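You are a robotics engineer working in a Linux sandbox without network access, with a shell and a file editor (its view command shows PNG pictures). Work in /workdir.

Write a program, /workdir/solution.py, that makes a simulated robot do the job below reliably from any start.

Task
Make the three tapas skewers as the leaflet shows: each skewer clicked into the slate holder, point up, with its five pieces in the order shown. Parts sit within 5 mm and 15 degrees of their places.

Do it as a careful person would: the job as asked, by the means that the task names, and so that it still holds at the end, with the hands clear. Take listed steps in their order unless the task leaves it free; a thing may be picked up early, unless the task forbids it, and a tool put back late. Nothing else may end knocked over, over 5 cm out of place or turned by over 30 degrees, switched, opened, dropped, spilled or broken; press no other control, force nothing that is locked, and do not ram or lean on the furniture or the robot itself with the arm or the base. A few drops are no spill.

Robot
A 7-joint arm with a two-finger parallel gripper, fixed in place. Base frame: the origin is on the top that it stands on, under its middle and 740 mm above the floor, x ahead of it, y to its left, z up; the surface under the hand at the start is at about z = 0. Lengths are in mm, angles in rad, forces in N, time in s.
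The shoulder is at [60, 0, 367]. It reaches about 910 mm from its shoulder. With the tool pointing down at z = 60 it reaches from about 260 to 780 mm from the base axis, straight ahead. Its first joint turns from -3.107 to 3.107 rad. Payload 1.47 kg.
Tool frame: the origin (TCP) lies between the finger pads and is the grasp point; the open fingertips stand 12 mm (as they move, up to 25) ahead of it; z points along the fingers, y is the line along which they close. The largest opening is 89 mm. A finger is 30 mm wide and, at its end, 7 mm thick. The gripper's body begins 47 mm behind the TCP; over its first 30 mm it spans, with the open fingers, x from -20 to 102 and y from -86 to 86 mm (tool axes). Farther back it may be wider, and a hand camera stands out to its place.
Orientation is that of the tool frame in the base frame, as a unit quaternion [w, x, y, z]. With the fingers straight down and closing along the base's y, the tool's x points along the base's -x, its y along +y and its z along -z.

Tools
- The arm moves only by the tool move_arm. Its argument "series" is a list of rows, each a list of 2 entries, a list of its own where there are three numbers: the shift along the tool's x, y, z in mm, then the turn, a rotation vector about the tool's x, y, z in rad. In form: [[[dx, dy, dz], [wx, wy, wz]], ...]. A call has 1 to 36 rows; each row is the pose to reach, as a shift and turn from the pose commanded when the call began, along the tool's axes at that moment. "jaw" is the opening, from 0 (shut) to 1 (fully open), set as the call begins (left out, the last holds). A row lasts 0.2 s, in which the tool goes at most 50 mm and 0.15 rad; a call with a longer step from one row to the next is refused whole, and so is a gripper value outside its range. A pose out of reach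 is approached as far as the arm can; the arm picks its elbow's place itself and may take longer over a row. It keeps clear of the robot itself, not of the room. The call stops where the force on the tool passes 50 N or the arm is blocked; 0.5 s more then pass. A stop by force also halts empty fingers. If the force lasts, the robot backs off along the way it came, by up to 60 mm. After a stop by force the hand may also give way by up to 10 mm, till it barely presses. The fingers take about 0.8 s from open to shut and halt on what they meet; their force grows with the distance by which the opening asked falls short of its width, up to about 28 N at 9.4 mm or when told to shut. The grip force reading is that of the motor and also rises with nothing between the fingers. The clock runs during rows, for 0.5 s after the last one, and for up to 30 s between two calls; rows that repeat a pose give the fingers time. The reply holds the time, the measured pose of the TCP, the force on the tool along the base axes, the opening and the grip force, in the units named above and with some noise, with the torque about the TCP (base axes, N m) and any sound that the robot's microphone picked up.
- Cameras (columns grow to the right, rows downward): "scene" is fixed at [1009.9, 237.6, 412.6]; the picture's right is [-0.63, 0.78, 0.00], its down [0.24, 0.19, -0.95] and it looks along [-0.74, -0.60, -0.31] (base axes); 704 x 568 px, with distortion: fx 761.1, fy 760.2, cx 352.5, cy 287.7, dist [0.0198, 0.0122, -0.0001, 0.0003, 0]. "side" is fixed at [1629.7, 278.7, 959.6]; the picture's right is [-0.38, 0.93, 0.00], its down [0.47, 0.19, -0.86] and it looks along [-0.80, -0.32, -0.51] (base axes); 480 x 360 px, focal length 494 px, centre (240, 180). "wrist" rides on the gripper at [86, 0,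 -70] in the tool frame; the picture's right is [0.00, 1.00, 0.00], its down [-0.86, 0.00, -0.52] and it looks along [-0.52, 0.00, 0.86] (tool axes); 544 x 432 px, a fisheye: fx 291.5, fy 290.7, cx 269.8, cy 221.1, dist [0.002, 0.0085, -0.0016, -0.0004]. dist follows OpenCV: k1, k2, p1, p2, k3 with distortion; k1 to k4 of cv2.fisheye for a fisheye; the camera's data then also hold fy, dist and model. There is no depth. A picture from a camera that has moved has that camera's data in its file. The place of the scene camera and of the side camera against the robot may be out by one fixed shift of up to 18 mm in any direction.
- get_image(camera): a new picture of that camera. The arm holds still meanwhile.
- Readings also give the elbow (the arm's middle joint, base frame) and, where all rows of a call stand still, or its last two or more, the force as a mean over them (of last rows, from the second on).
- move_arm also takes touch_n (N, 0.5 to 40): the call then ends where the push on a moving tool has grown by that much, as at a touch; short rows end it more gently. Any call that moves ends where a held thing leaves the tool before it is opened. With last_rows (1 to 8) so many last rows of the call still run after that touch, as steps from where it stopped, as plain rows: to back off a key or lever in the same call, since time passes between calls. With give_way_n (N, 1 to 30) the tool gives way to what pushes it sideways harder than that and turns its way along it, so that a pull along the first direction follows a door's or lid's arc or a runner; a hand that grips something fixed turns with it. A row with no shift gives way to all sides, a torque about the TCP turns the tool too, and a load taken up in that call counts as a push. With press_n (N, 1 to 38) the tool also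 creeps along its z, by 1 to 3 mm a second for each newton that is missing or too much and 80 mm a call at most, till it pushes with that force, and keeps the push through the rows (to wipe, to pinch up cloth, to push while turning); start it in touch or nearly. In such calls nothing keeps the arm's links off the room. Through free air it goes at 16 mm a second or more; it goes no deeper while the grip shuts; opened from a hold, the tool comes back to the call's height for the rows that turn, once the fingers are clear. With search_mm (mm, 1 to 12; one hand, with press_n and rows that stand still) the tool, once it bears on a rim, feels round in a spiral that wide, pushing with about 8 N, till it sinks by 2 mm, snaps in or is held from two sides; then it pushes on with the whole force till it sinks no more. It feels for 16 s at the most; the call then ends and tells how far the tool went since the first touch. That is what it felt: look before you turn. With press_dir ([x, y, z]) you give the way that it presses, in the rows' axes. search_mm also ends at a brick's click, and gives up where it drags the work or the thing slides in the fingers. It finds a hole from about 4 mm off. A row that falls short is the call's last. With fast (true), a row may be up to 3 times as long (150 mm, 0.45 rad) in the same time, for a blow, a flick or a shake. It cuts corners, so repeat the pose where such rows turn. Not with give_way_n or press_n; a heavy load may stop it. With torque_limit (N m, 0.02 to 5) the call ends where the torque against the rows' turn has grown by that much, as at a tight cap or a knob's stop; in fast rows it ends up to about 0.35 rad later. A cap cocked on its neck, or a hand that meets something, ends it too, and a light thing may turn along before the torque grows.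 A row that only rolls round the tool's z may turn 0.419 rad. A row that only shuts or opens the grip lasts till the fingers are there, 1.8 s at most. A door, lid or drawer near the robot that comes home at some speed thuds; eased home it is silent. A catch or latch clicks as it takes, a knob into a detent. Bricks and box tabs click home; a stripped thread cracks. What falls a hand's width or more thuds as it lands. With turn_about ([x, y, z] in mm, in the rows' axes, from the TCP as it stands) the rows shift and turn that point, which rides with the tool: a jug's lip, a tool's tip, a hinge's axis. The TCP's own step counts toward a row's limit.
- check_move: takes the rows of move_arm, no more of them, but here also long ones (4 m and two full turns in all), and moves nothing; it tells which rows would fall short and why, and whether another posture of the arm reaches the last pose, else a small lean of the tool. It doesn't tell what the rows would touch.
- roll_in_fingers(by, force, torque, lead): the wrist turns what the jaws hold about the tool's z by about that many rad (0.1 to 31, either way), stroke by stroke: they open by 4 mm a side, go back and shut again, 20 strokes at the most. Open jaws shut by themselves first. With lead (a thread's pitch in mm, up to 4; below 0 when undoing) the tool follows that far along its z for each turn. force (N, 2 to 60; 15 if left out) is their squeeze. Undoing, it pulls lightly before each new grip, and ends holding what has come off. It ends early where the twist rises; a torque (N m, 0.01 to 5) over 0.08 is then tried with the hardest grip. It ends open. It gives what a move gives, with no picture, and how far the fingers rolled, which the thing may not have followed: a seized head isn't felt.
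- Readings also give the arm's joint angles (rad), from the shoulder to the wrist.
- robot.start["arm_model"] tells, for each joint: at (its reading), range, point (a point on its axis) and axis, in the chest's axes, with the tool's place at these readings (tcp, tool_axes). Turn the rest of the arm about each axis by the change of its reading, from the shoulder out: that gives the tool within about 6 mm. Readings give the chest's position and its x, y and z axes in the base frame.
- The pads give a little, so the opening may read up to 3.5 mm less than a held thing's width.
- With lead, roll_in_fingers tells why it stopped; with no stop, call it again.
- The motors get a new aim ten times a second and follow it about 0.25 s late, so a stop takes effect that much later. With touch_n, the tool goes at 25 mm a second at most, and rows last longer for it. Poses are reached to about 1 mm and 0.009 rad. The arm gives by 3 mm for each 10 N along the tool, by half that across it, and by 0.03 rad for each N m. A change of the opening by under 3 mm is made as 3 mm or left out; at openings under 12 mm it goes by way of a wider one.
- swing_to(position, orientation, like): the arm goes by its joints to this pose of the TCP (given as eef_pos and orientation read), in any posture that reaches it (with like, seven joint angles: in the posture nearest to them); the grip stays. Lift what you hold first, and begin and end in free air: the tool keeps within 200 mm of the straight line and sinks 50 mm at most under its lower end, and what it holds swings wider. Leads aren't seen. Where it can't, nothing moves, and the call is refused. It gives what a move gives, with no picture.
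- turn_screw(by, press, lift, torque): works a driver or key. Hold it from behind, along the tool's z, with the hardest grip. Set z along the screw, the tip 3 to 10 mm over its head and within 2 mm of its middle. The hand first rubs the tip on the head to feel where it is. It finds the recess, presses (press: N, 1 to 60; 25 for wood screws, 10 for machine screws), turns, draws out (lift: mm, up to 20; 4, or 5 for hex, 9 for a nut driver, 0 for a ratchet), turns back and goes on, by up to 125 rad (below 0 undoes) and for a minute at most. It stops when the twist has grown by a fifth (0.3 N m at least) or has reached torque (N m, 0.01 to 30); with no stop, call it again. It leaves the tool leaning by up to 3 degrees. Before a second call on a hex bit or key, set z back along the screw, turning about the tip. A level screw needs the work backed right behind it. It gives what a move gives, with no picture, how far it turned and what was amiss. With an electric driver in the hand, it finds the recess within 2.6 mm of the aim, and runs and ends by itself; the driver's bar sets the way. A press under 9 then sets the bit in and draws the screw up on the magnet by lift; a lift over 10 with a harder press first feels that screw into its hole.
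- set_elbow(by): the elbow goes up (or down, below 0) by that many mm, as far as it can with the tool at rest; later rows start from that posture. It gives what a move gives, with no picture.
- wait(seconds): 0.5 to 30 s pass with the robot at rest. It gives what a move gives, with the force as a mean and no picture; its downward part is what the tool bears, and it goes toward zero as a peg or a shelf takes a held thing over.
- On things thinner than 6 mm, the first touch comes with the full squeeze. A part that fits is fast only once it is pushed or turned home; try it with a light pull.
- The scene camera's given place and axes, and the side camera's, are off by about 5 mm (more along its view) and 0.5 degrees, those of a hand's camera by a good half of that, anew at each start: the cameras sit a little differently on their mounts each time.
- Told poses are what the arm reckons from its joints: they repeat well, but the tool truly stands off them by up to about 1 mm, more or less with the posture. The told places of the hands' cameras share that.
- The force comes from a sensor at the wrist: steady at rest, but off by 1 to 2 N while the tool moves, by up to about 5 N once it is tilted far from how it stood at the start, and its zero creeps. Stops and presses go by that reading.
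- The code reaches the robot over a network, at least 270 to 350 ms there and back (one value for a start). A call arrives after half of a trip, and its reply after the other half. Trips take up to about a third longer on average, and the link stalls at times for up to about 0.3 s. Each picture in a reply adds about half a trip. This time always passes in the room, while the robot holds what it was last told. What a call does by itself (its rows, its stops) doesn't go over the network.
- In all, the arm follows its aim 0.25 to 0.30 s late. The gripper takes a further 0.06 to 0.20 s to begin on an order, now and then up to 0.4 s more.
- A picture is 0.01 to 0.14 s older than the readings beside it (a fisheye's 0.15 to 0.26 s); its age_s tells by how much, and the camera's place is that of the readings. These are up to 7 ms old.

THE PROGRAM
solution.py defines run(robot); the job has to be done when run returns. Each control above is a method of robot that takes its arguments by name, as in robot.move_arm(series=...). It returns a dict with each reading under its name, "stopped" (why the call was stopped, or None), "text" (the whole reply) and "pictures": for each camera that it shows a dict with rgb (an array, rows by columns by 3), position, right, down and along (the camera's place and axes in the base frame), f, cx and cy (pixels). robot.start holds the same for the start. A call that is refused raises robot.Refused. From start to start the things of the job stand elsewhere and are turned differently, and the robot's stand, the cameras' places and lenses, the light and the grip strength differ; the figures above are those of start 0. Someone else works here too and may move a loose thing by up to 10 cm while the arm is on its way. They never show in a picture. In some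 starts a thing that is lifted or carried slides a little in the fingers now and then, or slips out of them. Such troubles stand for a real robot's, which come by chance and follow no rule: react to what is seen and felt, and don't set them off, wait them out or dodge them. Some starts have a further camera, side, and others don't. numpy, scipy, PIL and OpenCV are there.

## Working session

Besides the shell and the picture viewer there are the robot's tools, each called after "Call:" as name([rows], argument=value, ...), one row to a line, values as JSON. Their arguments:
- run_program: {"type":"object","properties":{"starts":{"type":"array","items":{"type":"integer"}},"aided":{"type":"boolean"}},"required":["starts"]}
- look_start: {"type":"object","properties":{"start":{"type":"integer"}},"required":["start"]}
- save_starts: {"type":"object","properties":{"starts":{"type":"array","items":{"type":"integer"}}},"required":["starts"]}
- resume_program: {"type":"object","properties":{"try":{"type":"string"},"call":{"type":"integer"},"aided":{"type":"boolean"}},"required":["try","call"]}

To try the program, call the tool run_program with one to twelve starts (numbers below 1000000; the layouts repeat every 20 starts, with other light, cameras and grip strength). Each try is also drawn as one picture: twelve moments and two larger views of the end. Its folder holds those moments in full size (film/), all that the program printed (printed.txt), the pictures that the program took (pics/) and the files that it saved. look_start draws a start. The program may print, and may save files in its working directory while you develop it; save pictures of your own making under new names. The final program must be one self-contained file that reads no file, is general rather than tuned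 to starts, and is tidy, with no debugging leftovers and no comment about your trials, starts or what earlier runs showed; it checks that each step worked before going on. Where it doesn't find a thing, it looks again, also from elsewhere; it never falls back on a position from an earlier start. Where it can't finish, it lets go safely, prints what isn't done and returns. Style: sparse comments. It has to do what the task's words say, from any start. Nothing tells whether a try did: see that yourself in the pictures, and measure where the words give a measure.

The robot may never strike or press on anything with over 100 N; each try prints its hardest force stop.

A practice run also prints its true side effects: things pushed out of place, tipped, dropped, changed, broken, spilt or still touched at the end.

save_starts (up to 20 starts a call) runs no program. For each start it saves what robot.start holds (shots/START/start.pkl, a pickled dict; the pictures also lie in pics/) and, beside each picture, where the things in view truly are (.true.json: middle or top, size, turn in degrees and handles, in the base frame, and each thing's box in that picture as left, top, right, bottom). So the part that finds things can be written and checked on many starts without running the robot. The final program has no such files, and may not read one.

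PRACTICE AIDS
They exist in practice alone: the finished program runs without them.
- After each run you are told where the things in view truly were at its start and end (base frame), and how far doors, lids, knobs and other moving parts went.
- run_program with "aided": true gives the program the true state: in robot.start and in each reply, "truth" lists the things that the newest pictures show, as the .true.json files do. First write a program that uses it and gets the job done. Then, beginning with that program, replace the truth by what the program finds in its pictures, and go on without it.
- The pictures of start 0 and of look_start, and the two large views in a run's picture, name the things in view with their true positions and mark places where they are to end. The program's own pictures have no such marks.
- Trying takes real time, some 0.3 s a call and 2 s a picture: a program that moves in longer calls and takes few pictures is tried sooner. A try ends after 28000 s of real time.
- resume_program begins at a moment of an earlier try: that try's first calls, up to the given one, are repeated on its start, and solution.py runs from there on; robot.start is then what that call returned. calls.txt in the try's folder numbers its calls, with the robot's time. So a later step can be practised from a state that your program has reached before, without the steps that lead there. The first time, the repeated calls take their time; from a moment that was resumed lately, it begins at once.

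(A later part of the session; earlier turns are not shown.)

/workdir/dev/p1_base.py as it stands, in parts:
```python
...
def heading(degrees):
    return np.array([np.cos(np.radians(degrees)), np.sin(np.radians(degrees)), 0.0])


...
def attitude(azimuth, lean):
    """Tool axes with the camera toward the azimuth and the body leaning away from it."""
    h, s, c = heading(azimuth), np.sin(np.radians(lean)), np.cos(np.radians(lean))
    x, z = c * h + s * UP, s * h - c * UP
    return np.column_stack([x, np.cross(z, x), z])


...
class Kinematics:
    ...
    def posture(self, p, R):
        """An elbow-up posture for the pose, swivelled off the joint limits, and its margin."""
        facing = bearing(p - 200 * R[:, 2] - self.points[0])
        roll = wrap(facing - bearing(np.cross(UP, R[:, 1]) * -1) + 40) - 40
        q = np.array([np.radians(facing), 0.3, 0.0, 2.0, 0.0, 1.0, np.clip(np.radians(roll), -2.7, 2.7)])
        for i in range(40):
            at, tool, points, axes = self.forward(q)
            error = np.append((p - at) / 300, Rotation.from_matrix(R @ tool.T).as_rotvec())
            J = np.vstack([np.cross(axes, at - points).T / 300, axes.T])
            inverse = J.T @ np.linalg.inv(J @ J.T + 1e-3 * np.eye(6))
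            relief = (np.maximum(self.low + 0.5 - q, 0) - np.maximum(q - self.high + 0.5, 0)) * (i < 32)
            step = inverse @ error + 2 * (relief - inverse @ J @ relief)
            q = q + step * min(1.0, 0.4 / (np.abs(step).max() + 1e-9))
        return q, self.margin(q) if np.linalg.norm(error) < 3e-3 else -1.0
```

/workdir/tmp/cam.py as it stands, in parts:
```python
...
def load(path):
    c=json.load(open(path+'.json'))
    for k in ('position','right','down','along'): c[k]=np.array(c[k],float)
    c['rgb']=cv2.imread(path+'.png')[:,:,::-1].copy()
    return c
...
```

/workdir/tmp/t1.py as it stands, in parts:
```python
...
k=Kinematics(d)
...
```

```bash
cd /workdir && cat dev/lib1.py dev/e5.py tmp/t1.py tmp/cam.py; ls runs shots/0 shots/0/pics
```

```text
import numpy as np, cv2, pickle
from scipy.spatial.transform import Rotation as Rot
np.set_printoptions(precision=1,suppress=True,linewidth=160)
LOG=open('log.txt','w')
def log(*a): print(*a,file=LOG); LOG.flush()
def q2R(q): return Rot.from_quat([q[1],q[2],q[3],q[0]]).as_matrix()
def R2q(R):
    q=Rot.from_matrix(R).as_quat(); return [float(q[3]),float(q[0]),float(q[1]),float(q[2])]
def ori(az,tilt=0.):
    a,t=np.radians(az),np.radians(tilt)
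    h=np.array([np.cos(a),np.sin(a),0]); up=np.array([0,0,1.])
    z=-(np.cos(t)*up+np.sin(t)*h); x=np.cos(t)*h-np.sin(t)*up
    return np.c_[x,np.cross(z,x),z]
class Arm:
    def __init__(s,robot):
        s.r=robot; s.take(robot.start); s.goal=(s.p,s.R)
    def take(s,rep):
        s.last=rep; s.p=np.array(rep['eef_pos']); s.R=q2R(rep['orientation'])
    def show(s,tag=''):
        r=s.last
        extra=[l for l in r['text'].split('\n') if l.split(':')[0] not in ('time_s','eef_pos','orientation','wrist_force','wrist_torque','opening','grasp_force','joint angles','elbow','chest position','chest axes',"joints allow a turn about the tool's z of")]
        log(tag,'t',r['time_s'],'p',s.p,'err',s.p-s.goal[0],(Rot.from_matrix(s.R@s.goal[1].T).as_rotvec()*1000).round(),'F',r['wrist_force'],'T',r['wrist_torque'],'o',r['opening'],r['grasp_force'],'q',np.array(r['joint angles']),r['stopped'] or '',extra or '')
    def go(s,p=None,R=None,step=45,hold=1,tag='',**kw):
        p=s.goal[0] if p is None else np.array(p,float); R=s.goal[1] if R is None else R
        w=Rot.from_matrix(s.R.T@R).as_rotvec(); d=s.R.T@(p-s.p)
        n=max(1,int(np.ceil(max(np.linalg.norm(d)/step,np.linalg.norm(w)/0.14))))
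        rows=[[(d*k/n).tolist(),(w*k/n).tolist()] for k in range(1,n+1)]
        rows+=[rows[-1]]*hold
        rep=s.r.move_arm(series=rows,**kw)
        s.goal=(p,R); s.take(rep); s.show('go '+tag)
        return rep
    def still(s,n=1,tag='',**kw):
        rep=s.r.move_arm(series=[[[0,0,0],[0,0,0]]]*n,**kw); s.take(rep); s.show('still '+tag); return rep
    def swing(s,p,R,like=None):
        kw={} if like is None else {'like':list(like)}
        rep=s.r.swing_to(position=[float(v) for v in p],orientation=R2q(R),**kw)
        s.goal=(np.array(p,float),R)
        s.take(rep); s.show('swing'); return rep
    def pic(s,cam='wrist'):
        return s.r.get_image(camera=cam)['pictures'][cam]
def tr(a,name,near):
    T=[t for t in a.last.get('truth',[]) if name in t['name']]
    if T:
        t=min(T,key=lambda t:np.linalg.norm(np.array(t['centre'])-near)); log('   truth',t['name'],t['centre'],t['yaw'],t['tilt'])
def run(robot):
    a=Arm(robot)
    C=np.array([-13.9,0,26.])
    def at(p,R): return np.array(p,float)-R@C
    Rh=ori(90,-40)
    a.go([275,-280,320],jaw=0.55)
    a.go([275,-280,300],Rh)
    for name,P,w,az,hx,zb in (('chorizo',[78,-245.3],31,90,276.0,53),('cheese',[72,-180.3],20,90,276.0,65),('onion',[472,-172.3],24,90,205.6,53),('black',[474,-235.3],21,90,346.4,53),('tomato',[64,-345.3],27,45,346.4,75)):
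        R=ori(az,-40)
        a.go(at(P+[230],R),R,jaw=(w+20)/89); a.pic()
        a.go(at(P+[50],R),R); a.pic()
        a.go(at(P+[12],R),R)
        a.go(at(P+[-2],R),R,step=1.5,touch_n=1.5,tag='touch'); log('   corner',a.p+a.R@C)
        a.go(at(P+[(a.p+a.R@C)[2]+1.5],R),R); a.pic()
        a.still(2,jaw=(w-2.5)/89,tag='close'); tr(a,name,a.p); a.pic()
        a.go(at(P+[230],R),R); a.pic(); tr(a,name,a.p)
        a.go(at([hx,-280.3,230],Rh),Rh)
        a.go(at([hx,-280.3,184],Rh),Rh); a.pic(); a.pic('scene'); tr(a,name,a.p)
        a.go(at([hx,-280.3,150],Rh),Rh,step=4,touch_n=2.5,tag='thread'); a.pic()
        if not a.last['stopped']:
            a.go(at([hx,-280.3,zb+5],Rh),Rh,step=5,touch_n=4,tag='down'); a.pic(); a.pic('scene'); tr(a,name,a.p)
        a.still(2,jaw=(w+16)/89,tag='open'); tr(a,name,a.p); a.pic()
        a.go(at([hx,-280.3,230],Rh),Rh)
    a.pic('scene')
import sys,glob,time,json,pickle; sys.path.insert(0,'tmp')
exec(open('dev/p1_base.py').read()+open('dev/p2_holder.py').read())
from cam import load
np.set_printoptions(precision=2,suppress=True,linewidth=160)
for s in range(20):
    d=pickle.load(open(f'shots/{s}/start.pkl','rb'))
    t=time.time(); v=View(d['pictures']['wrist'],None,None,89,np.zeros(6)); D=find_dots(v)
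    print(s,None if D is None else (Holder.from_dots(D).top,Holder.from_dots(D).yaw), round(time.time()-t,2))
vs=[View(load(f[:-4]),None,None,89,np.zeros(6)) for f in sorted(glob.glob('runs/004_start0/pics/*wrist.png'))[1:11]]
h=Holder.from_dots(find_dots(vs[0])); m,h=calibrate(vs,h); print(m*[1e3,1e3,1e3,1,1,1],h.top,h.yaw)
k=Kinematics(d)
for P in ([105,-280,90],[105,-280,260],[395,-330,90],[71,-180,35],[-97,-180,35],[270,-410,30],[659,-350,35]):
    t=time.time(); print(P,[ (az,round(k.posture(np.array(P),attitude(az,40))[1],2)) for az in range(-60,211,30)],round(time.time()-t,1))
import numpy as np, cv2, json, pickle
def load(path):
    c=json.load(open(path+'.json'))
    for k in ('position','right','down','along'): c[k]=np.array(c[k],float)
    c['rgb']=cv2.imread(path+'.png')[:,:,::-1].copy()
    return c
def K(c): return np.array([[c['f'],0,c['cx']],[0,c.get('fy',c['f']),c['cy']],[0,0,1.]])
def Rc(c): return np.array([c['right'],c['down'],c['along']])
def rays(c,uv):
    uv=np.asarray(uv,float).reshape(-1,1,2)
    if c.get('model')=='fisheye':
        x=(uv[:,0]-[c['cx'],c['cy']])/[c['f'],c['fy']]
        td=np.linalg.norm(x,axis=1); t=td.copy(); k=c['dist']
        for _ in range(10): t=td/(1+k[0]*t**2+k[1]*t**4+k[2]*t**6+k[3]*t**8)
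        d=np.c_[x/np.maximum(td,1e-9)[:,None]*np.sin(t)[:,None],np.cos(t)]
    else:
        x=cv2.undistortPoints(uv,K(c),np.array(c.get('dist',[0]*5),float))[:,0]
        d=np.c_[x,np.ones(len(x))]; d/=np.linalg.norm(d,axis=1)[:,None]
    return d@Rc(c)
def proj(c,P):
    P=np.asarray(P,float); sh=P.shape[:-1]
    q=(P.reshape(-1,3)-c['position'])@Rc(c).T
    if c.get('model')=='fisheye':
        r=np.hypot(q[:,0],q[:,1]); t=np.arctan2(r,q[:,2]); k=c['dist']
        td=t*(1+k[0]*t**2+k[1]*t**4+k[2]*t**6+k[3]*t**8)
        x=q[:,:2]*(td/np.maximum(r,1e-9))[:,None]
    else:
        x=q[:,:2]/q[:,2:]; r2=(x**2).sum(1,keepdims=True); k=c.get('dist',[0]*5)
        x=x*(1+k[0]*r2+k[1]*r2**2)
    return (x*[c['f'],c.get('fy',c['f'])]+[c['cx'],c['cy']]).reshape(sh+(2,))
def onz(c,uv,z):
    d=rays(c,uv); return c['position']+d*((z-c['position'][2])/d[:,2:])
def tri(obs):
    A=np.zeros((3,3));b=np.zeros(3)
    for c,uv in obs:
        d=rays(c,uv)[0]; M=np.eye(3)-np.outer(d,d); A+=M; b+=M@c['position']
    return np.linalg.solve(A,b)
runs:
002_start0
003_start0
004_start0
004_start10
005_start0
006_start0

shots/0:
pics
start.pkl

shots/0/pics:
000_scene.json
000_scene.png
000_scene.true.json
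000_side.json
000_side.png
000_side.true.json
000_wrist.json
000_wrist.png
000_wrist.true.json
```

View /workdir/start0/pics/000_scene.png

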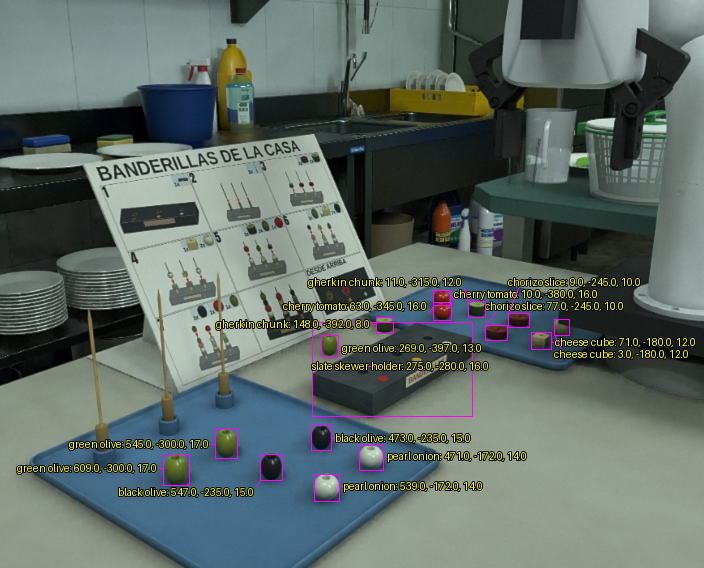

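View /workdir/start0/pics/000_wrist.png

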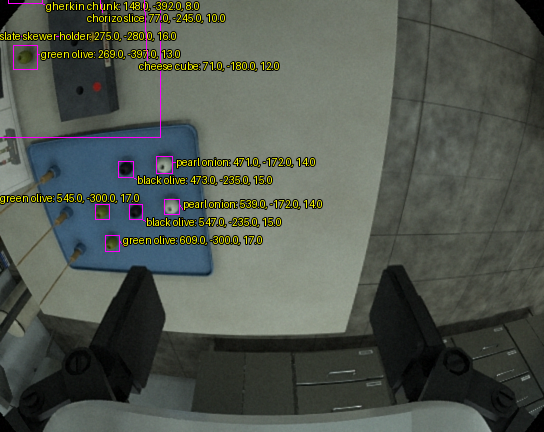

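```bash
cd /workdir && sed -i 's/bearing(np.cross(UP, R\[:, 1\]) \* -1)/bearing(np.cross(UP, R[:, 1]))/' dev/p1_base.py && python tmp/t1.py | tail -9; cat tmp/lay.py; python - <<'E'
import json,glob
for s in range(20):
    T={}
    for f in glob.glob(f'/workdir/shots/{s}/pics/*.true.json'):
        d=json.load(open(f))
        d=d if isinstance(d,list) else d.get('things',d)
        for t in d: T[(t['name'],tuple(t['centre']))]=t
    H=[k[1] for k in T if 'holder' in k[0]][0]
    known=[(198,45),(272,45),(-272,100),(-204,100),(-266,35),(-198,35),(-265,-100),(-264,-35),(270,-20),(334,-20),(196,108),(264,108),(0,0)]
    o=[]
    for (n,c),t in sorted(T.items()):
        r=(c[0]-H[0],c[1]-H[1])
        if min(abs(r[0]-a)+abs(r[1]-b) for a,b in known)>6: o.append((n.split()[0][:5],round(r[0]),round(r[1]),c[2]))
    print(s,H[:2],len(T),o)
E
```

```text
19 None 0.09
[-6.26  1.29  1.81  1.81  1.81  2.11] [ 276.13 -280.32   33.44] 0.1051232277004086
[105, -280, 90] [(-60, np.float64(0.07)), (-30, np.float64(0.16)), (0, np.float64(0.35)), (30, np.float64(0.49)), (60, np.float64(0.5)), (90, np.float64(0.5)), (120, np.float64(0.5)), (150, np.float64(0.32)), (180, np.float64(0.5)), (210, np.float64(0.24))] 0.1
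[105, -280, 260] [(-60, np.float64(-0.04)), (-30, np.float64(0.2)), (0, np.float64(0.44)), (30, np.float64(0.49)), (60, np.float64(0.24)), (90, np.float64(0.08)), (120, np.float64(0.32)), (150, np.float64(0.43)), (180, np.float64(0.58)), (210, np.float64(0.34))] 0.1
[395, -330, 90] [(-60, np.float64(-0.81)), (-30, np.float64(-0.82)), (0, np.float64(0.24)), (30, np.float64(0.56)), (60, np.float64(0.56)), (90, np.float64(0.5)), (120, np.float64(0.5)), (150, np.float64(0.36)), (180, np.float64(-0.0)), (210, np.float64(0.55))] 0.1
[71, -180, 35] [(-60, np.float64(-0.03)), (-30, np.float64(0.07)), (0, np.float64(0.08)), (30, np.float64(0.35)), (60, np.float64(0.45)), (90, np.float64(0.5)), (120, np.float64(0.49)), (150, np.float64(0.39)), (180, np.float64(0.24)), (210, np.float64(-0.31))] 0.1
[-97, -180, 35] [(-60, np.float64(-0.13)), (-30, np.float64(0.0)), (0, np.float64(0.11)), (30, np.float64(0.15)), (60, np.float64(0.15)), (90, np.float64(0.1)), (120, np.float64(0.45)), (150, np.float64(0.11)), (180, np.float64(-0.08)), (210, np.float64(0.02))] 0.1
[270, -410, 30] [(-60, np.float64(-1.05)), (-30, np.float64(-0.7)), (0, np.float64(0.23)), (30, np.float64(0.54)), (60, np.float64(0.5)), (90, np.float64(0.5)), (120, np.float64(0.46)), (150, np.float64(0.13)), (180, np.float64(0.5)), (210, np.float64(0.55))] 0.1
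[659, -350, 35] [(-60, np.float64(-0.15)), (-30, np.float64(-0.43)), (0, np.float64(-0.14)), (30, np.float64(0.49)), (60, -1.0), (90, -1.0), (120, -1.0), (150, -1.0), (180, -1.0), (210, -1.0)] 0.1
import pickle, cv2, numpy as np, json
for s in range(20):
    T={}
    for c in ['scene','wrist','side']:
        for t in json.load(open(f'shots/{s}/pics/000_{c}.true.json'))['things']:
            T[(t['name'],tuple(t['centre']))]=t
    h=[np.array(k[1]) for k in T if 'slate' in k[0]][0]
    rel=[(k[0][:9],(np.array(k[1])-[h[0],h[1],0]).astype(int).tolist(),int(t['yaw']),t['tilt']) for k,t in sorted(T.items())]
    if s==0: ref=[r[:2] for r in rel if r[0:2] not in []]; print(rel)
    print(s,h,[r for r in rel if r[:2] not in ref])
0 (275.0, -280.0) 16 [('cherr', -212, -65, 16.0), ('gherk', -127, -112, 8.0), ('green', -6, -117, 13.0)]
1 (275.0, -280.0) 16 [('cherr', -155, -39, 16.0), ('gherk', -10, -133, 8.0), ('green', 86, -122, 13.0)]
2 (275.0, -280.0) 16 [('cherr', -161, -49, 16.0), ('gherk', -54, -121, 8.0), ('green', 155, -79, 17.0)]
3 (325.0, -330.0) 16 [('cherr', -213, -111, 16.0), ('gherk', -178, -40, 12.0), ('green', 104, -128, 13.0)]
4 (275.0, -280.0) 16 [('cherr', -214, -130, 16.0), ('gherk', -115, -92, 8.0), ('green', -9, -112, 13.0)]
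5 (275.0, -280.0) 16 [('cherr', -113, -107, 12.0), ('gherk', -9, -129, 8.0), ('green', 57, -128, 13.0)]
6 (275.0, -280.0) 16 [('cherr', -57, -131, 12.0), ('gherk', -172, -13, 12.0), ('green', 59, -132, 13.0)]
7 (275.0, -280.0) 16 [('cherr', 49, -131, 12.0), ('gherk', -46, -137, 8.0), ('green', 200, -20, 17.0)]
8 (275.0, -280.0) 16 [('cherr', -193, -76, 16.0), ('gherk', -27, -131, 8.0), ('green', 67, -112, 13.0)]
9 (175.0, -330.0) 16 [('cherr', 23, -123, 12.0), ('gherk', -156, -137, 12.0), ('green', 200, -20, 17.0)]
10 (175.0, -280.0) 16 [('cherr', -174, -52, 16.0), ('gherk', -107, -120, 8.0), ('green', 20, -139, 13.0)]
11 (225.0, -280.0) 16 [('cherr', -76, -116, 12.0), ('gherk', -164, -63, 12.0), ('green', -17, -128, 13.0)]
12 (275.0, -280.0) 16 [('cherr', -172, -91, 16.0), ('gherk', -157, -38, 12.0), ('green', -45, -123, 13.0)]
13 (275.0, -280.0) 16 [('cherr', -103, -115, 12.0), ('gherk', -188, -20, 12.0), ('green', 200, -20, 17.0)]
14 (275.0, -280.0) 16 [('cherr', -45, -111, 12.0), ('gherk', -219, -81, 12.0), ('green', 9, -118, 13.0)]
15 (325.0, -280.0) 16 [('cherr', -158, -131, 16.0), ('gherk', -160, -10, 12.0), ('green', -15, -115, 13.0)]
16 (225.0, -330.0) 16 [('cherr', -204, -47, 16.0), ('gherk', 27, -112, 8.0), ('green', 200, -20, 17.0)]
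17 (325.0, -280.0) 16 [('cherr', -69, -118, 12.0), ('gherk', -179, -53, 12.0), ('green', 27, -119, 13.0)]
18 (275.0, -280.0) 16 [('cherr', -219, -88, 16.0), ('gherk', -70, -120, 8.0), ('green', 98, -116, 13.0)]
19 (275.0, -280.0) 16 [('cherr', -95, -134, 12.0), ('gherk', -160, -118, 12.0), ('green', 82, -110, 13.0)]
```

```bash
cd /workdir && ls runs/006_start0 runs/006_start0/pics | head -90; cat runs/006_start0/log.txt | cut -c1-230 | head -40
```

```text
runs/006_start0:
calls.txt
film
film.png
log.txt
pics
printed.txt
solution.py

runs/006_start0/pics:
093_scene.json
093_scene.png
098_wrist.json
098_wrist.png
100_wrist.json
100_wrist.png
105_wrist.json
105_wrist.png
107_wrist.json
107_wrist.png
110_wrist.json
110_wrist.png
113_wrist.json
113_wrist.png
114_scene.json
114_scene.png
116_wrist.json
116_wrist.png
119_wrist.json
119_wrist.png
120_scene.json
120_scene.png
122_wrist.json
122_wrist.png
125_wrist.json
125_wrist.png
128_wrist.json
128_wrist.png
132_wrist.json
132_wrist.png
134_wrist.json
134_wrist.png
137_wrist.json
137_wrist.png
140_wrist.json
140_wrist.png
141_scene.json
141_scene.png
143_wrist.json
143_wrist.png
145_wrist.json
145_wrist.png
146_scene.json
146_scene.png
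148_wrist.json
148_wrist.png
151_wrist.json
151_wrist.png
153_wrist.json
153_wrist.png
158_wrist.json
158_wrist.png
160_wrist.json
160_wrist.png
163_wrist.json
163_wrist.png
166_wrist.json
166_wrist.png
167_scene.json
167_scene.png
169_wrist.json
169_wrist.png
171_wrist.json
171_wrist.png
172_scene.json
172_scene.png
174_wrist.json
174_wrist.png
177_wrist.json
177_wrist.png
179_wrist.json
179_wrist.png
184_wrist.json
184_wrist.png
186_wrist.json
186_wrist.png
188_wrist.json
188_wrist.png
191_wrist.json
191_wrist.png
go  t 116.5 p [ 275.6 -280.1  320. ] err [ 0.6 -0.1  0. ] [0. 3. 0.] F [0.0, 0.0, -0.1] T [0.0, 0.01, 0.01] o 48.9 0.2 q [-0.7 -0.4 -0.2  2.4 -0.1  1.1 -2.4]  
go  t 118.6 p [ 275.1 -280.3  300.4] err [ 0.1 -0.3  0.4] [-1. -8.  0.] F [1.1, 0.0, 1.6] T [-0.15, 0.16, 0.1] o 48.9 0.1 q [-0.7  0.2 -0.4  2.   0.3  1.7 -2.8]  
go  t 120.9 p [  77.7 -250.5  259.2] err [-0.3  0.9  0.3] [2. 1. 0.] F [1.1, -0.2, 1.4] T [-0.1, 0.16, 0.1] o 52.0 0.1 q [-0.5 -0.1 -1.   2.3 -0.   1.6 -3.1]  
go  t 123.8 p [  77.2 -251.8   78. ] err [-0.8 -0.4 -0.9] [5. 4. 1.] F [0.9, 0.2, 1.4] T [-0.14, 0.14, 0.08] o 52.0 0.1 q [ 0.7 -0.7 -2.3  2.4 -0.5  1.2 -2.7]  
go  t 125.7 p [  78.4 -251.5   41.7] err [ 0.4 -0.1  0.8] [-5. -4.  2.] F [0.8, 0.1, 1.2] T [-0.12, 0.14, 0.08] o 52.0 0.1 q [ 0.7 -0.8 -2.3  2.3 -0.6  1.1 -2.6]  
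go touch t 128.5 p [  77.9 -252.3   31.7] err [-0.1 -0.9  4.8] [-3.  0.  0.] F [0.1, 0.3, 6.2] T [-0.08, 0.14, 0.03] o 45.2 1.5 q [ 0.8 -0.8 -2.4  2.3 -0.6  1.1 -2.6] stopped in row 10: the force on the tool changed by as much as 
   corner [  77.9 -246.3    2.8]
go  t 129.9 p [  77.9 -250.6   32.4] err [-0.1  0.8 -0.8] [-4. -2.  1.] F [1.0, 0.0, 1.4] T [-0.13, 0.15, 0.1] o 50.7 0.0 q [ 0.8 -0.8 -2.4  2.3 -0.6  1.1 -2.6]  
still close t 132.6 p [  78.2 -250.8   32.9] err [ 0.2  0.6 -0.3] [4. 3. 1.] F [0.8, 0.1, 1.6] T [-0.11, 0.16, 0.11] o 28.9 1.5 q [ 0.8 -0.8 -2.4  2.3 -0.6  1.1 -2.6] stopped in row 2: the held thing left the tool; the commanded p
   truth chorizo slice [78.0, -245.0, 10.0] -180.0 0
go  t 135.5 p [  77.8 -251.2  258.8] err [-0.2  0.2 -0.1] [2. 1. 2.] F [0.7, -0.1, 1.1] T [-0.09, 0.12, 0.07] o 28.9 1.5 q [ 0.  -0.4 -1.5  2.3 -0.3  1.6 -2.8]  
   truth chorizo slice [77.0, -245.0, 236.0] -180.0 0
go  t 138.2 p [ 275.9 -286.9  259.2] err [-0.1 -0.5  0.3] [ 0.  1. -4.] F [0.4, 0.2, 1.1] T [-0.14, 0.08, 0.05] o 28.9 1.0 q [ 0.9 -0.6 -1.9  2.  -0.1  1.5 -2.4]  
go  t 139.7 p [ 276.4 -286.2  212.5] err [ 0.4  0.2 -0.4] [-1. -0.  4.] F [1.0, -0.1, 1.3] T [-0.11, 0.15, 0.09] o 28.9 0.9 q [ 1.  -0.7 -2.   2.1 -0.2  1.4 -2.4]  
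   truth chorizo slice [276.0, -281.0, 189.0] -180.0 0
go thread t 143.7 p [ 276.3 -286.7  179.2] err [ 0.3 -0.3  0.3] [-1.  0. -4.] F [0.9, 0.2, 1.1] T [-0.13, 0.15, 0.09] o 28.9 0.5 q [ 1.  -0.7 -2.   2.1 -0.2  1.3 -2.4]  
go down t 149.2 p [ 276.  -286.6   86.3] err [ 0.  -0.2 -0.6] [-1.  1.  2.] F [0.7, 0.0, 1.3] T [-0.13, 0.13, 0.07] o 28.9 1.2 q [ 1.2 -0.9 -2.2  2.1 -0.4  1.2 -2.4]  
   truth chorizo slice [275.0, -281.0, 63.0] -180.0 0
still open t 152.0 p [ 276.  -286.5   86.4] err [ 0.  -0.1 -0.5] [-1. -0.  4.] F [0.7, -0.1, 1.4] T [-0.12, 0.13, 0.07] o 46.8 0.0 q [ 1.2 -0.9 -2.2  2.1 -0.4  1.2 -2.4]  ['mean force: [0.7, -0.04, 1.35]']
   truth chorizo slice [275.0, -281.0, 60.0] -179.0 0
go  t 154.5 p [ 275.4 -286.2  259.3] err [-0.6  0.2  0.4] [-1. -3. -5.] F [0.7, 0.0, 1.3] T [-0.11, 0.13, 0.06] o 46.8 0.1 q [ 0.9 -0.6 -1.9  2.  -0.1  1.5 -2.4]  
go  t 156.8 p [  71.7 -187.   258.9] err [-0.3 -0.6  0. ] [ 2. -2.  1.] F [0.9, -0.1, 1.2] T [-0.11, 0.15, 0.09] o 39.5 0.1 q [-0.3 -0.7 -1.2  2.5 -0.3  1.6 -2.6]  
go  t 159.4 p [  71.8 -187.    79.2] err [-0.2 -0.6  0.3] [ 4. -0.  0.] F [0.9, -0.1, 1.4] T [-0.13, 0.14, 0.09] o 39.5 0.0 q [ 0.4 -0.7 -2.1  2.6 -0.6  1.1 -2.6]  
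go  t 161.3 p [  72.4 -185.6   40.4] err [ 0.4  0.8 -0.5] [2. 1. 0.] F [1.0, -0.4, 1.3] T [-0.08, 0.16, 0.09] o 39.5 0.2 q [ 0.5 -0.8 -2.3  2.5 -0.7  1.  -2.5]  
go touch t 163.8 p [  71.5 -186.7   32.1] err [-0.5 -0.3  5.2] [-1.  1.  2.] F [0.7, -0.5, 2.0] T [-0.12, 0.13, 0.08] o 39.5 0.1 q [ 0.6 -0.8 -2.3  2.5 -0.8  1.  -2.5] stopped in row 8: the force on the tool changed by as much as 
   corner [  71.5 -180.7    3.2]
go  t 165.2 p [  71.4 -186.    33.1] err [-0.6  0.4 -0.5] [-1.  1.  2.] F [0.9, -0.2, 1.3] T [-0.09, 0.15, 0.08] o 39.5 0.1 q [ 0.6 -0.8 -2.3  2.5 -0.8  1.  -2.5]  
still close t 167.5 p [  71.5 -186.3   33.7] err [-0.5  0.1  0.1] [-1.  1.  2.] F [0.7, 0.3, 2.9] T [-0.1, 0.13, 0.07] o 20.0 5.1 q [ 0.6 -0.8 -2.3  2.5 -0.8  1.  -2.5]  ['mean force: [0.71, 0.01, 2.22]']
   truth cheese cube [71.0, -179.0, 12.0] -180.0 0
go  t 170.3 p [  72.4 -186.1  259.4] err [0.4 0.3 0.5] [-1.  1.  2.] F [0.9, -0.2, 1.1] T [-0.1, 0.14, 0.08] o 20.0 5.3 q [-0.3 -0.6 -1.1  2.5 -0.3  1.6 -2.7]  
   truth cheese cube [72.0, -179.0, 237.0] -180.0 0
go  t 173.3 p [ 276.1 -286.3  258.9] err [0.1 0.1 0. ] [-2. -2. -2.] F [0.6, -0.1, 1.1] T [-0.11, 0.1, 0.05] o 20.0 4.9 q [ 0.9 -0.5 -1.9  2.  -0.1  1.5 -2.4]  
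go  t 174.8 p [ 275.3 -286.6  212.6] err [-0.7 -0.2 -0.3] [-2. -2. -2.] F [0.7, -0.1, 1.3] T [-0.12, 0.13, 0.07] o 20.0 4.7 q [ 1.  -0.6 -2.   2.1 -0.1  1.4 -2.4]  
   truth cheese cube [275.0, -280.0, 191.0] 180.0 0
go thread t 178.9 p [ 276.3 -286.4  178.6] err [ 0.3 -0.  -0.3] [ 6.  4. -2.] F [0.8, -0.2, 1.2] T [-0.1, 0.13, 0.07] o 20.0 4.7 q [ 1.1 -0.7 -2.1  2.1 -0.2  1.3 -2.4]  
go down t 183.7 p [ 275.9 -286.4   99.3] err [-0.1 -0.   0.4] [ 0.  0. -1.] F [0.9, -0.2, 1.3] T [-0.09, 0.14, 0.08] o 20.0 5.0 q [ 1.2 -0.8 -2.2  2.1 -0.3  1.2 -2.4]  
   truth cheese cube [275.0, -280.0, 78.0] 180.0 0
still open t 186.6 p [ 275.9 -286.4   99.5] err [-0.1 -0.   0.6] [-2.  0.  8.] F [0.7, -0.1, 1.3] T [-0.1, 0.13, 0.07] o 35.6 0.0 q [ 1.2 -0.8 -2.2  2.1 -0.3  1.2 -2.4]  ['mean force: [0.67, -0.1, 1.3]']
   truth cheese cube [275.0, -280.0, 74.0] -180.0 0
go  t 189.1 p [ 276.4 -285.6  258.3] err [ 0.4  0.8 -0.6] [-9. -2. -2.] F [0.6, -0.3, 1.0] T [-0.05, 0.1, 0.05] o 35.6 0.0 q [ 0.9 -0.5 -1.9  2.  -0.1  1.5 -2.4]  
```

```bash
cd /workdir && cat tmp/mont.py; python - <<'E'
import cv2,numpy as np
ims=[cv2.imread(f'runs/006_start0/pics/{n}_wrist.png') for n in ('098','100','105','113','119','134','140','145','166')]
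cv2.imwrite('tmp/a.png',np.vstack([np.hstack(ims[i:i+3]) for i in (0,3,6)]))
E
```

```text
import pickle, cv2, numpy as np, json
for g in range(5):
    ims=[]
    for s in range(g*4,g*4+4):
        d=pickle.load(open(f'shots/{s}/start.pkl','rb'))
        im=d['pictures']['scene']['rgb'][:,:,::-1].copy()
        im=cv2.resize(im,(704,568))
        cv2.putText(im,str(s),(10,30),0,1,(0,255,255),2)
        ims.append(im)
    cv2.imwrite(f'tmp/m{g}.png',np.vstack([np.hstack(ims[:2]),np.hstack(ims[2:])]))
for s in range(20):
    d=pickle.load(open(f'shots/{s}/start.pkl','rb'))
    print(s,d['eef_pos'],d['orientation'],d['joint angles'],{k:(v['rgb'].shape,v['position'].round().tolist(),v['f'],v.get('model')) for k,v in d['pictures'].items()})
    T={}
    for c in ['scene','wrist','side']:
        for t in json.load(open(f'shots/{s}/pics/000_{c}.true.json'))['things']:
            T[(t['name'],tuple(t['centre']))]=t
    print('    ', '; '.join(f"{k[0]} {[int(x) for x in k[1]]} {int(t['yaw'])}" for k,t in sorted(T.items())) if s<4 else [(k, t['yaw']) for k,t in T.items() if 'slate' in k[0]], len(T))
```

View /workdir/tmp/a.png

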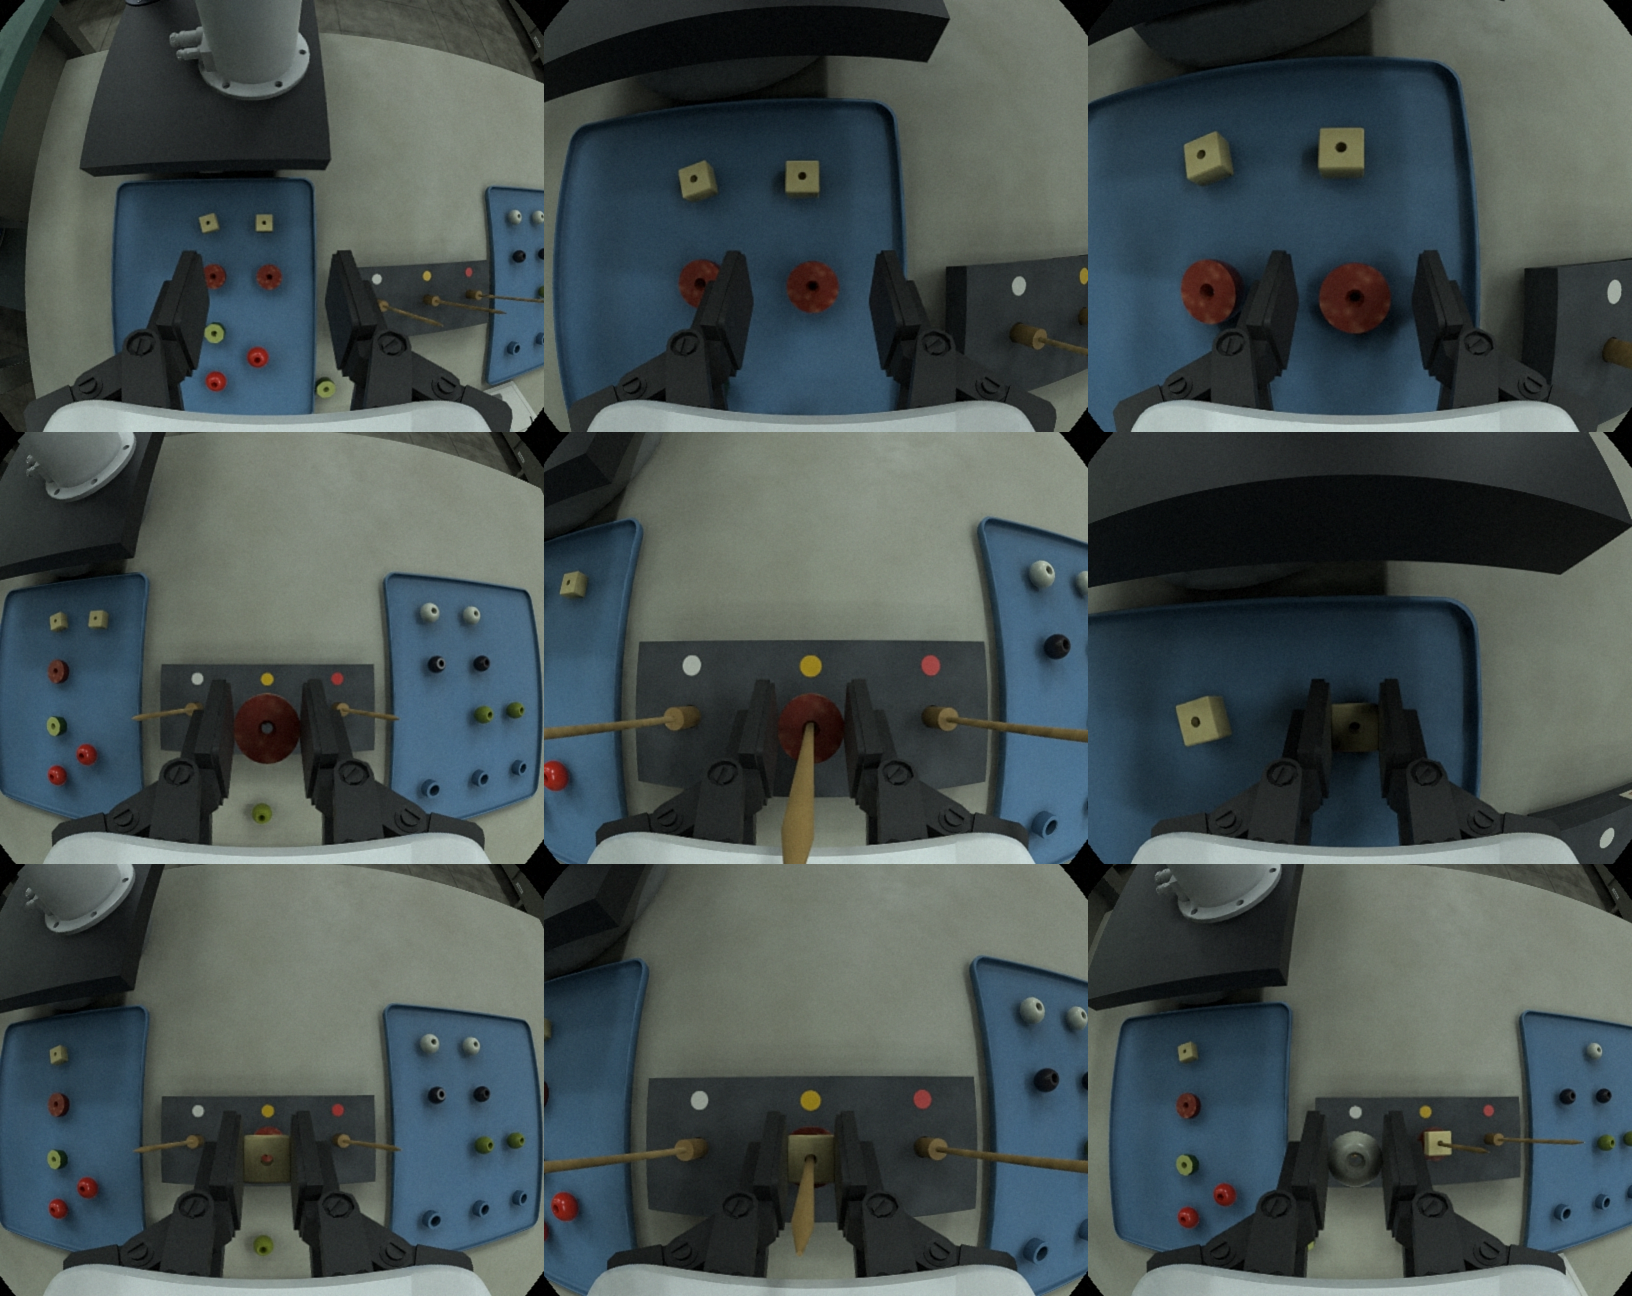

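```bash
cd /workdir && df -h . | tail -1; cat runs/006_start0/pics/113_wrist.json; grep -h "stopped in" runs/00*/log.txt | sed 's/.*stopped in/stopped in/' | cut -c1-330 | sort | uniq -c | sort -rn | head -8; grep -n "cheese" runs/006_start0/log.txt | cut -c1-100; tail -20 runs/006_start0/printed.txt | cut -c1-200; python - <<'E'
import pickle
exec(open('dev/p1_base.py').read())
np.set_printoptions(precision=2,suppress=True,linewidth=200)
d=pickle.load(open('shots/0/start.pkl','rb')); k=Kinematics(d); print(k.low,k.high); print(k.points,k.tcp)
for lean in (0,20,38):
  for r,z in ((200,30),(290,80),(290,240),(290,320),(420,30),(420,320),(560,30),(560,240),(700,60),(760,60),(760,230)):
    P=np.array([60,0,z])+r*heading(-50)
    print(lean,r,z,np.array([k.posture(P,attitude(-50+a,lean))[1] for a in range(-60,271,20)]))
for s in range(20):
    d=pickle.load(open(f'shots/{s}/start.pkl','rb')); print(d['eef_pos'],d['orientation'],d['joint angles'])
E
```

```text
/dev/vda        252G  1.6G   80G   2% /
{"position": [276.4, -265.0, 321.9], "right": [1.0, 0.0038, 0.0021], "down": [0.0041, -0.9886, -0.1506], "along": [0.0015, 0.1506, -0.9886], "f": 291.5, "cx": 269.8, "cy": 221.1, "fy": 290.7, "dist": [0.002, 0.0085, -0.0016, -0.0004], "model": "fisheye", "age_s": 0.221}      5 stopped in row 8: the force on the tool changed by as much as was asked; the commanded pose now lies on the row's line, as far along as the tool got"]
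      2 stopped in row 9: the force on the tool changed by as much as was asked; the commanded pose now lies on the row's line, as far along as the tool got"]
      1 stopped in row 5: the force on the tool changed by as much as was asked; the commanded pose now lies on the row's line, as far along as the tool got"]
      1 stopped in row 2: the held thing left the tool; the commanded pose is now the measured one']
      1 stopped in row 10: the held thing left the tool; the commanded pose is now the measured one']
      1 stopped in row 10: the force on the tool changed by as much as was asked; the commanded pose now lies on the row's line, as far along as the tool got"]
29:   truth cheese cube [71.0, -179.0, 12.0] -180.0 0
31:   truth cheese cube [72.0, -179.0, 237.0] -180.0 0
34:   truth cheese cube [275.0, -280.0, 191.0] 180.0 0
37:   truth cheese cube [275.0, -280.0, 78.0] 180.0 0
39:   truth cheese cube [275.0, -280.0, 74.0] -180.0 0
[-3.05 -2.02 -3.05 -0.05 -3.05 -1.66 -3.05] [3.05 2.06 3.05 3.16 3.05 3.11 3.05]
[[  60.2   -0.2  367. ]
 [  60.2   -0.2  367. ]
 [ -23.5 -183.8  579.4]
 [  25.1 -183.1  599.2]
 [ 352.5  -59.2  571.6]
 [ 352.5  -59.2  571.6]
 [ 419.4  -23.   474.6]] [419.3 -22.7 324.8]
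0 200 30 [-0.38 -0.38 -0.38 -0.38 -0.38 -0.38 -0.38 -0.38 -0.38 -0.38 -0.38 -0.6  -0.96 -1.11 -0.38 -0.38 -0.38]
0 290 80 [0.06 0.06 0.06 0.06 0.06 0.06 0.06 0.06 0.06 0.06 0.06 0.08 0.25 0.41 0.06 0.06 0.06]
0 290 240 [0.37 0.37 0.37 0.37 0.37 0.37 0.37 0.37 0.37 0.37 0.37 0.39 0.43 0.49 0.38 0.38 0.38]
0 290 320 [0.54 0.54 0.54 0.54 0.54 0.54 0.54 0.54 0.54 0.54 0.54 0.5  0.5  0.5  0.54 0.54 0.54]
0 420 30 [0.12 0.12 0.12 0.12 0.12 0.12 0.12 0.12 0.12 0.12 0.12 0.14 0.24 0.47 0.12 0.12 0.12]
0 420 320 [0.93 0.93 0.93 0.93 0.93 0.93 0.93 0.93 0.93 0.93 0.61 0.41 0.5  0.47 0.61 0.93 0.93]
0 560 30 [0.42 0.42 0.42 0.42 0.42 0.42 0.42 0.42 0.42 0.42 0.42 0.45 0.5  0.3  0.42 0.42 0.42]
0 560 240 [0.86 0.86 0.86 0.86 0.86 0.86 0.86 0.86 0.86 0.86 0.61 0.5  0.49 0.3  0.61 0.86 0.86]
0 700 60 [ 0.48  0.48  0.48  0.48  0.48  0.48  0.48  0.48  0.48  0.48  0.48  0.45  0.29 -0.05  0.48  0.48  0.48]
0 760 60 [-1. -1. -1. -1. -1. -1. -1. -1. -1. -1. -1. -1. -1. -1. -1. -1. -1.]
0 760 230 [-1. -1. -1. -1. -1. -1. -1. -1. -1. -1. -1. -1. -1. -1. -1. -1. -1.]
20 200 30 [ 0.15  0.15 -1.37 -1.33 -1.37  0.15  0.15 -0.02 -0.08  0.06  0.18  0.34  0.39  0.41  0.4   0.06 -0.08]
20 290 80 [ 0.18  0.08  0.05 -0.65  0.05  0.08  0.18  0.28  0.36  0.41  0.48  0.5   0.5   0.49  0.32  0.41  0.36]
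20 290 240 [0.29 0.22 0.15 0.07 0.15 0.22 0.29 0.37 0.46 0.55 0.47 0.5  0.5  0.5  0.39 0.55 0.46]
20 290 320 [0.43 0.35 0.28 0.25 0.28 0.35 0.43 0.52 0.61 0.66 0.49 0.5  0.5  0.5  0.47 0.66 0.61]
20 420 30 [-0.05 -0.3  -0.46 -0.51 -0.46 -0.3  -0.05  0.18  0.35  0.49  0.5   0.5   0.5   0.42  0.16  0.49  0.35]
20 420 320 [0.78 0.68 0.56 0.51 0.56 0.68 0.78 0.89 0.99 0.71 0.45 0.34 0.5  0.49 0.27 0.71 0.99]
20 560 30 [ 0.21  0.01 -0.13 -0.18 -0.13  0.01  0.21  0.42  0.61  0.67  0.5   0.5   0.44  0.17 -0.1   0.67  0.61]
20 560 240 [ 0.66  0.49  0.36  0.3   0.36  0.49  0.66  0.84  1.02  0.75  0.5   0.5   0.47  0.19 -0.12  0.75  1.02]
20 700 60 [ 0.61  0.4   0.26  0.21  0.26  0.4   0.61  0.56  0.09 -1.   -1.   -1.   -1.   -1.   -1.   -1.    0.09]
20 760 60 [-1.    0.43  0.48  0.42  0.48  0.43 -1.   -1.   -1.   -1.   -1.   -1.   -1.   -1.   -1.   -1.   -1.  ]
20 760 230 [-1.    0.45  0.62  0.67  0.62  0.46 -1.   -1.   -1.   -1.   -1.   -1.   -1.   -1.   -1.   -1.   -1.  ]
38 200 30 [ 0.13  0.05  0.02 -2.06  0.02  0.05  0.13  0.04  0.27  0.43  0.5   0.5   0.5   0.5   0.46  0.33  0.27]
38 290 80 [ 0.18  0.16  0.19 -1.48  0.19  0.16  0.18  0.34  0.5   0.5   0.5   0.5   0.5   0.5   0.41  0.5   0.5 ]
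38 290 240 [ 0.26  0.11 -0.02 -0.2  -0.02  0.11  0.26  0.42  0.57  0.42  0.25  0.14  0.5   0.5  -0.42  0.42  0.57]
38 290 320 [ 0.37  0.24  0.13 -0.02  0.13  0.24  0.37  0.53  0.68  0.49  0.34  0.12 -0.08 -0.24  0.5   0.49  0.68]
38 420 30 [-0.    0.48 -0.93 -1.11 -0.93  0.48 -0.    0.42  0.5   0.5   0.5   0.5   0.5   0.38  0.16  0.5   0.5 ]
38 420 320 [0.71 0.54 0.25 0.04 0.25 0.54 0.71 0.9  0.79 0.6  0.48 0.5  0.5  0.5  0.29 0.6  0.79]
38 560 30 [ 0.23 -0.26 -0.6  -0.72 -0.6  -0.26  0.23  0.58  0.71  0.57  0.47 -1.   -1.   -1.   -0.26  0.57  0.71]
38 560 240 [ 0.65  0.36  0.03 -0.23  0.03  0.36  0.65  0.94  0.87  0.69  0.46 -1.   -1.   -1.   -0.32  0.69  0.87]
38 700 60 [ 0.51  0.11 -0.21 -0.33 -0.21  0.11  0.51  0.5  -1.   -1.   -1.   -1.   -1.   -1.   -1.   -1.   -1.  ]
38 760 60 [ 0.36  0.29 -0.03 -0.15 -0.03  0.29  0.36 -1.   -1.   -1.   -1.   -1.   -1.   -1.   -1.   -1.   -1.  ]
38 760 230 [ 0.49  0.51  0.21  0.09  0.21  0.51  0.49 -1.   -1.   -1.   -1.   -1.   -1.   -1.   -1.   -1.   -1.  ]
[419.2, -22.6, 325.0] [0.0, 0.0, 1.0, 0.001] [1.143, -0.759, -0.991, 2.37, -0.637, 1.311, -2.648]
[460.3, 46.0, 312.8] [0.0, 0.001, 1.0, 0.0] [1.511, -0.689, -1.187, 2.257, -0.667, 1.264, -2.482]
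[133.8, -408.3, 258.9] [-0.001, 0.0, 1.0, -0.001] [-1.421, -0.093, 0.03, 2.353, 0.002, 0.88, 1.747]
[291.1, -336.0, 332.7] [0.0, 0.0, 1.0, 0.0] [-1.077, -0.208, 0.101, 2.244, 0.023, 1.105, 2.154]
[318.6, -300.1, 299.0] [0.0, 0.001, 1.0, 0.0] [-0.949, -0.213, 0.087, 2.351, 0.023, 1.002, 2.265]
[97.4, -417.9, 331.0] [0.0, 0.0, 1.0, 0.0] [-1.581, -0.168, 0.094, 2.21, 0.017, 1.098, 1.644]
[257.9, -446.8, 355.3] [0.0, 0.0, 1.0, 0.0] [-1.159, 0.045, 0.005, 1.906, 0.0, 1.19, 1.988]
[452.7, 98.3, 276.7] [0.001, 0.0, 1.0, -0.001] [1.576, -0.508, -1.229, 2.332, -0.553, 1.065, -2.459]
[382.1, -217.6, 250.2] [0.0, 0.0, 1.0, 0.0] [-0.874, -0.169, 0.276, 2.454, 0.061, 0.852, 2.499]
[491.3, -209.4, 274.7] [0.0, 0.0, 1.0, 0.0] [-0.41, 0.089, -0.042, 2.093, 0.005, 0.962, 2.686]
[217.4, -330.4, 266.8] [0.0, 0.001, 1.0, -0.001] [-1.215, -0.272, 0.086, 2.506, 0.03, 0.906, 1.993]
[363.8, -356.0, 303.6] [0.0, 0.001, 1.0, 0.0] [-0.869, 0.019, 0.005, 2.089, 0.0, 1.035, 2.278]
[459.7, -53.5, 274.6] [0.0, 0.0, 1.0, 0.0] [-1.672, -0.915, 1.293, 2.295, 0.902, 1.326, 2.306]
[426.4, -30.3, 328.6] [0.0, 0.001, 1.0, -0.001] [1.141, -0.733, -1.007, 2.339, -0.627, 1.307, -2.679]
[266.4, -385.2, 271.7] [0.0, 0.0, 1.0, 0.0] [-1.094, -0.042, 0.016, 2.255, 0.002, 0.929, 2.063]
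[453.6, -93.9, 292.2] [0.0, 0.0, 1.0, 0.0] [-1.785, -0.949, 1.251, 2.258, 0.901, 1.398, 2.194]
[471.5, -236.4, 282.7] [0.0, 0.0, 1.0, -0.001] [-0.84, 0.068, 0.325, 2.098, -0.028, 0.979, 2.642]
[238.3, -362.2, 339.8] [0.0, 0.001, 1.0, -0.001] [-1.213, -0.229, 0.094, 2.244, 0.023, 1.124, 2.011]
[120.2, -411.8, 310.4] [0.001, 0.001, 1.0, 0.001] [-1.497, -0.157, 0.07, 2.26, 0.014, 1.038, 1.707]
[462.4, 11.6, 278.5] [0.0, 0.001, 1.0, 0.0] [1.389, -0.569, -1.239, 2.328, -0.607, 1.103, -2.63]
```

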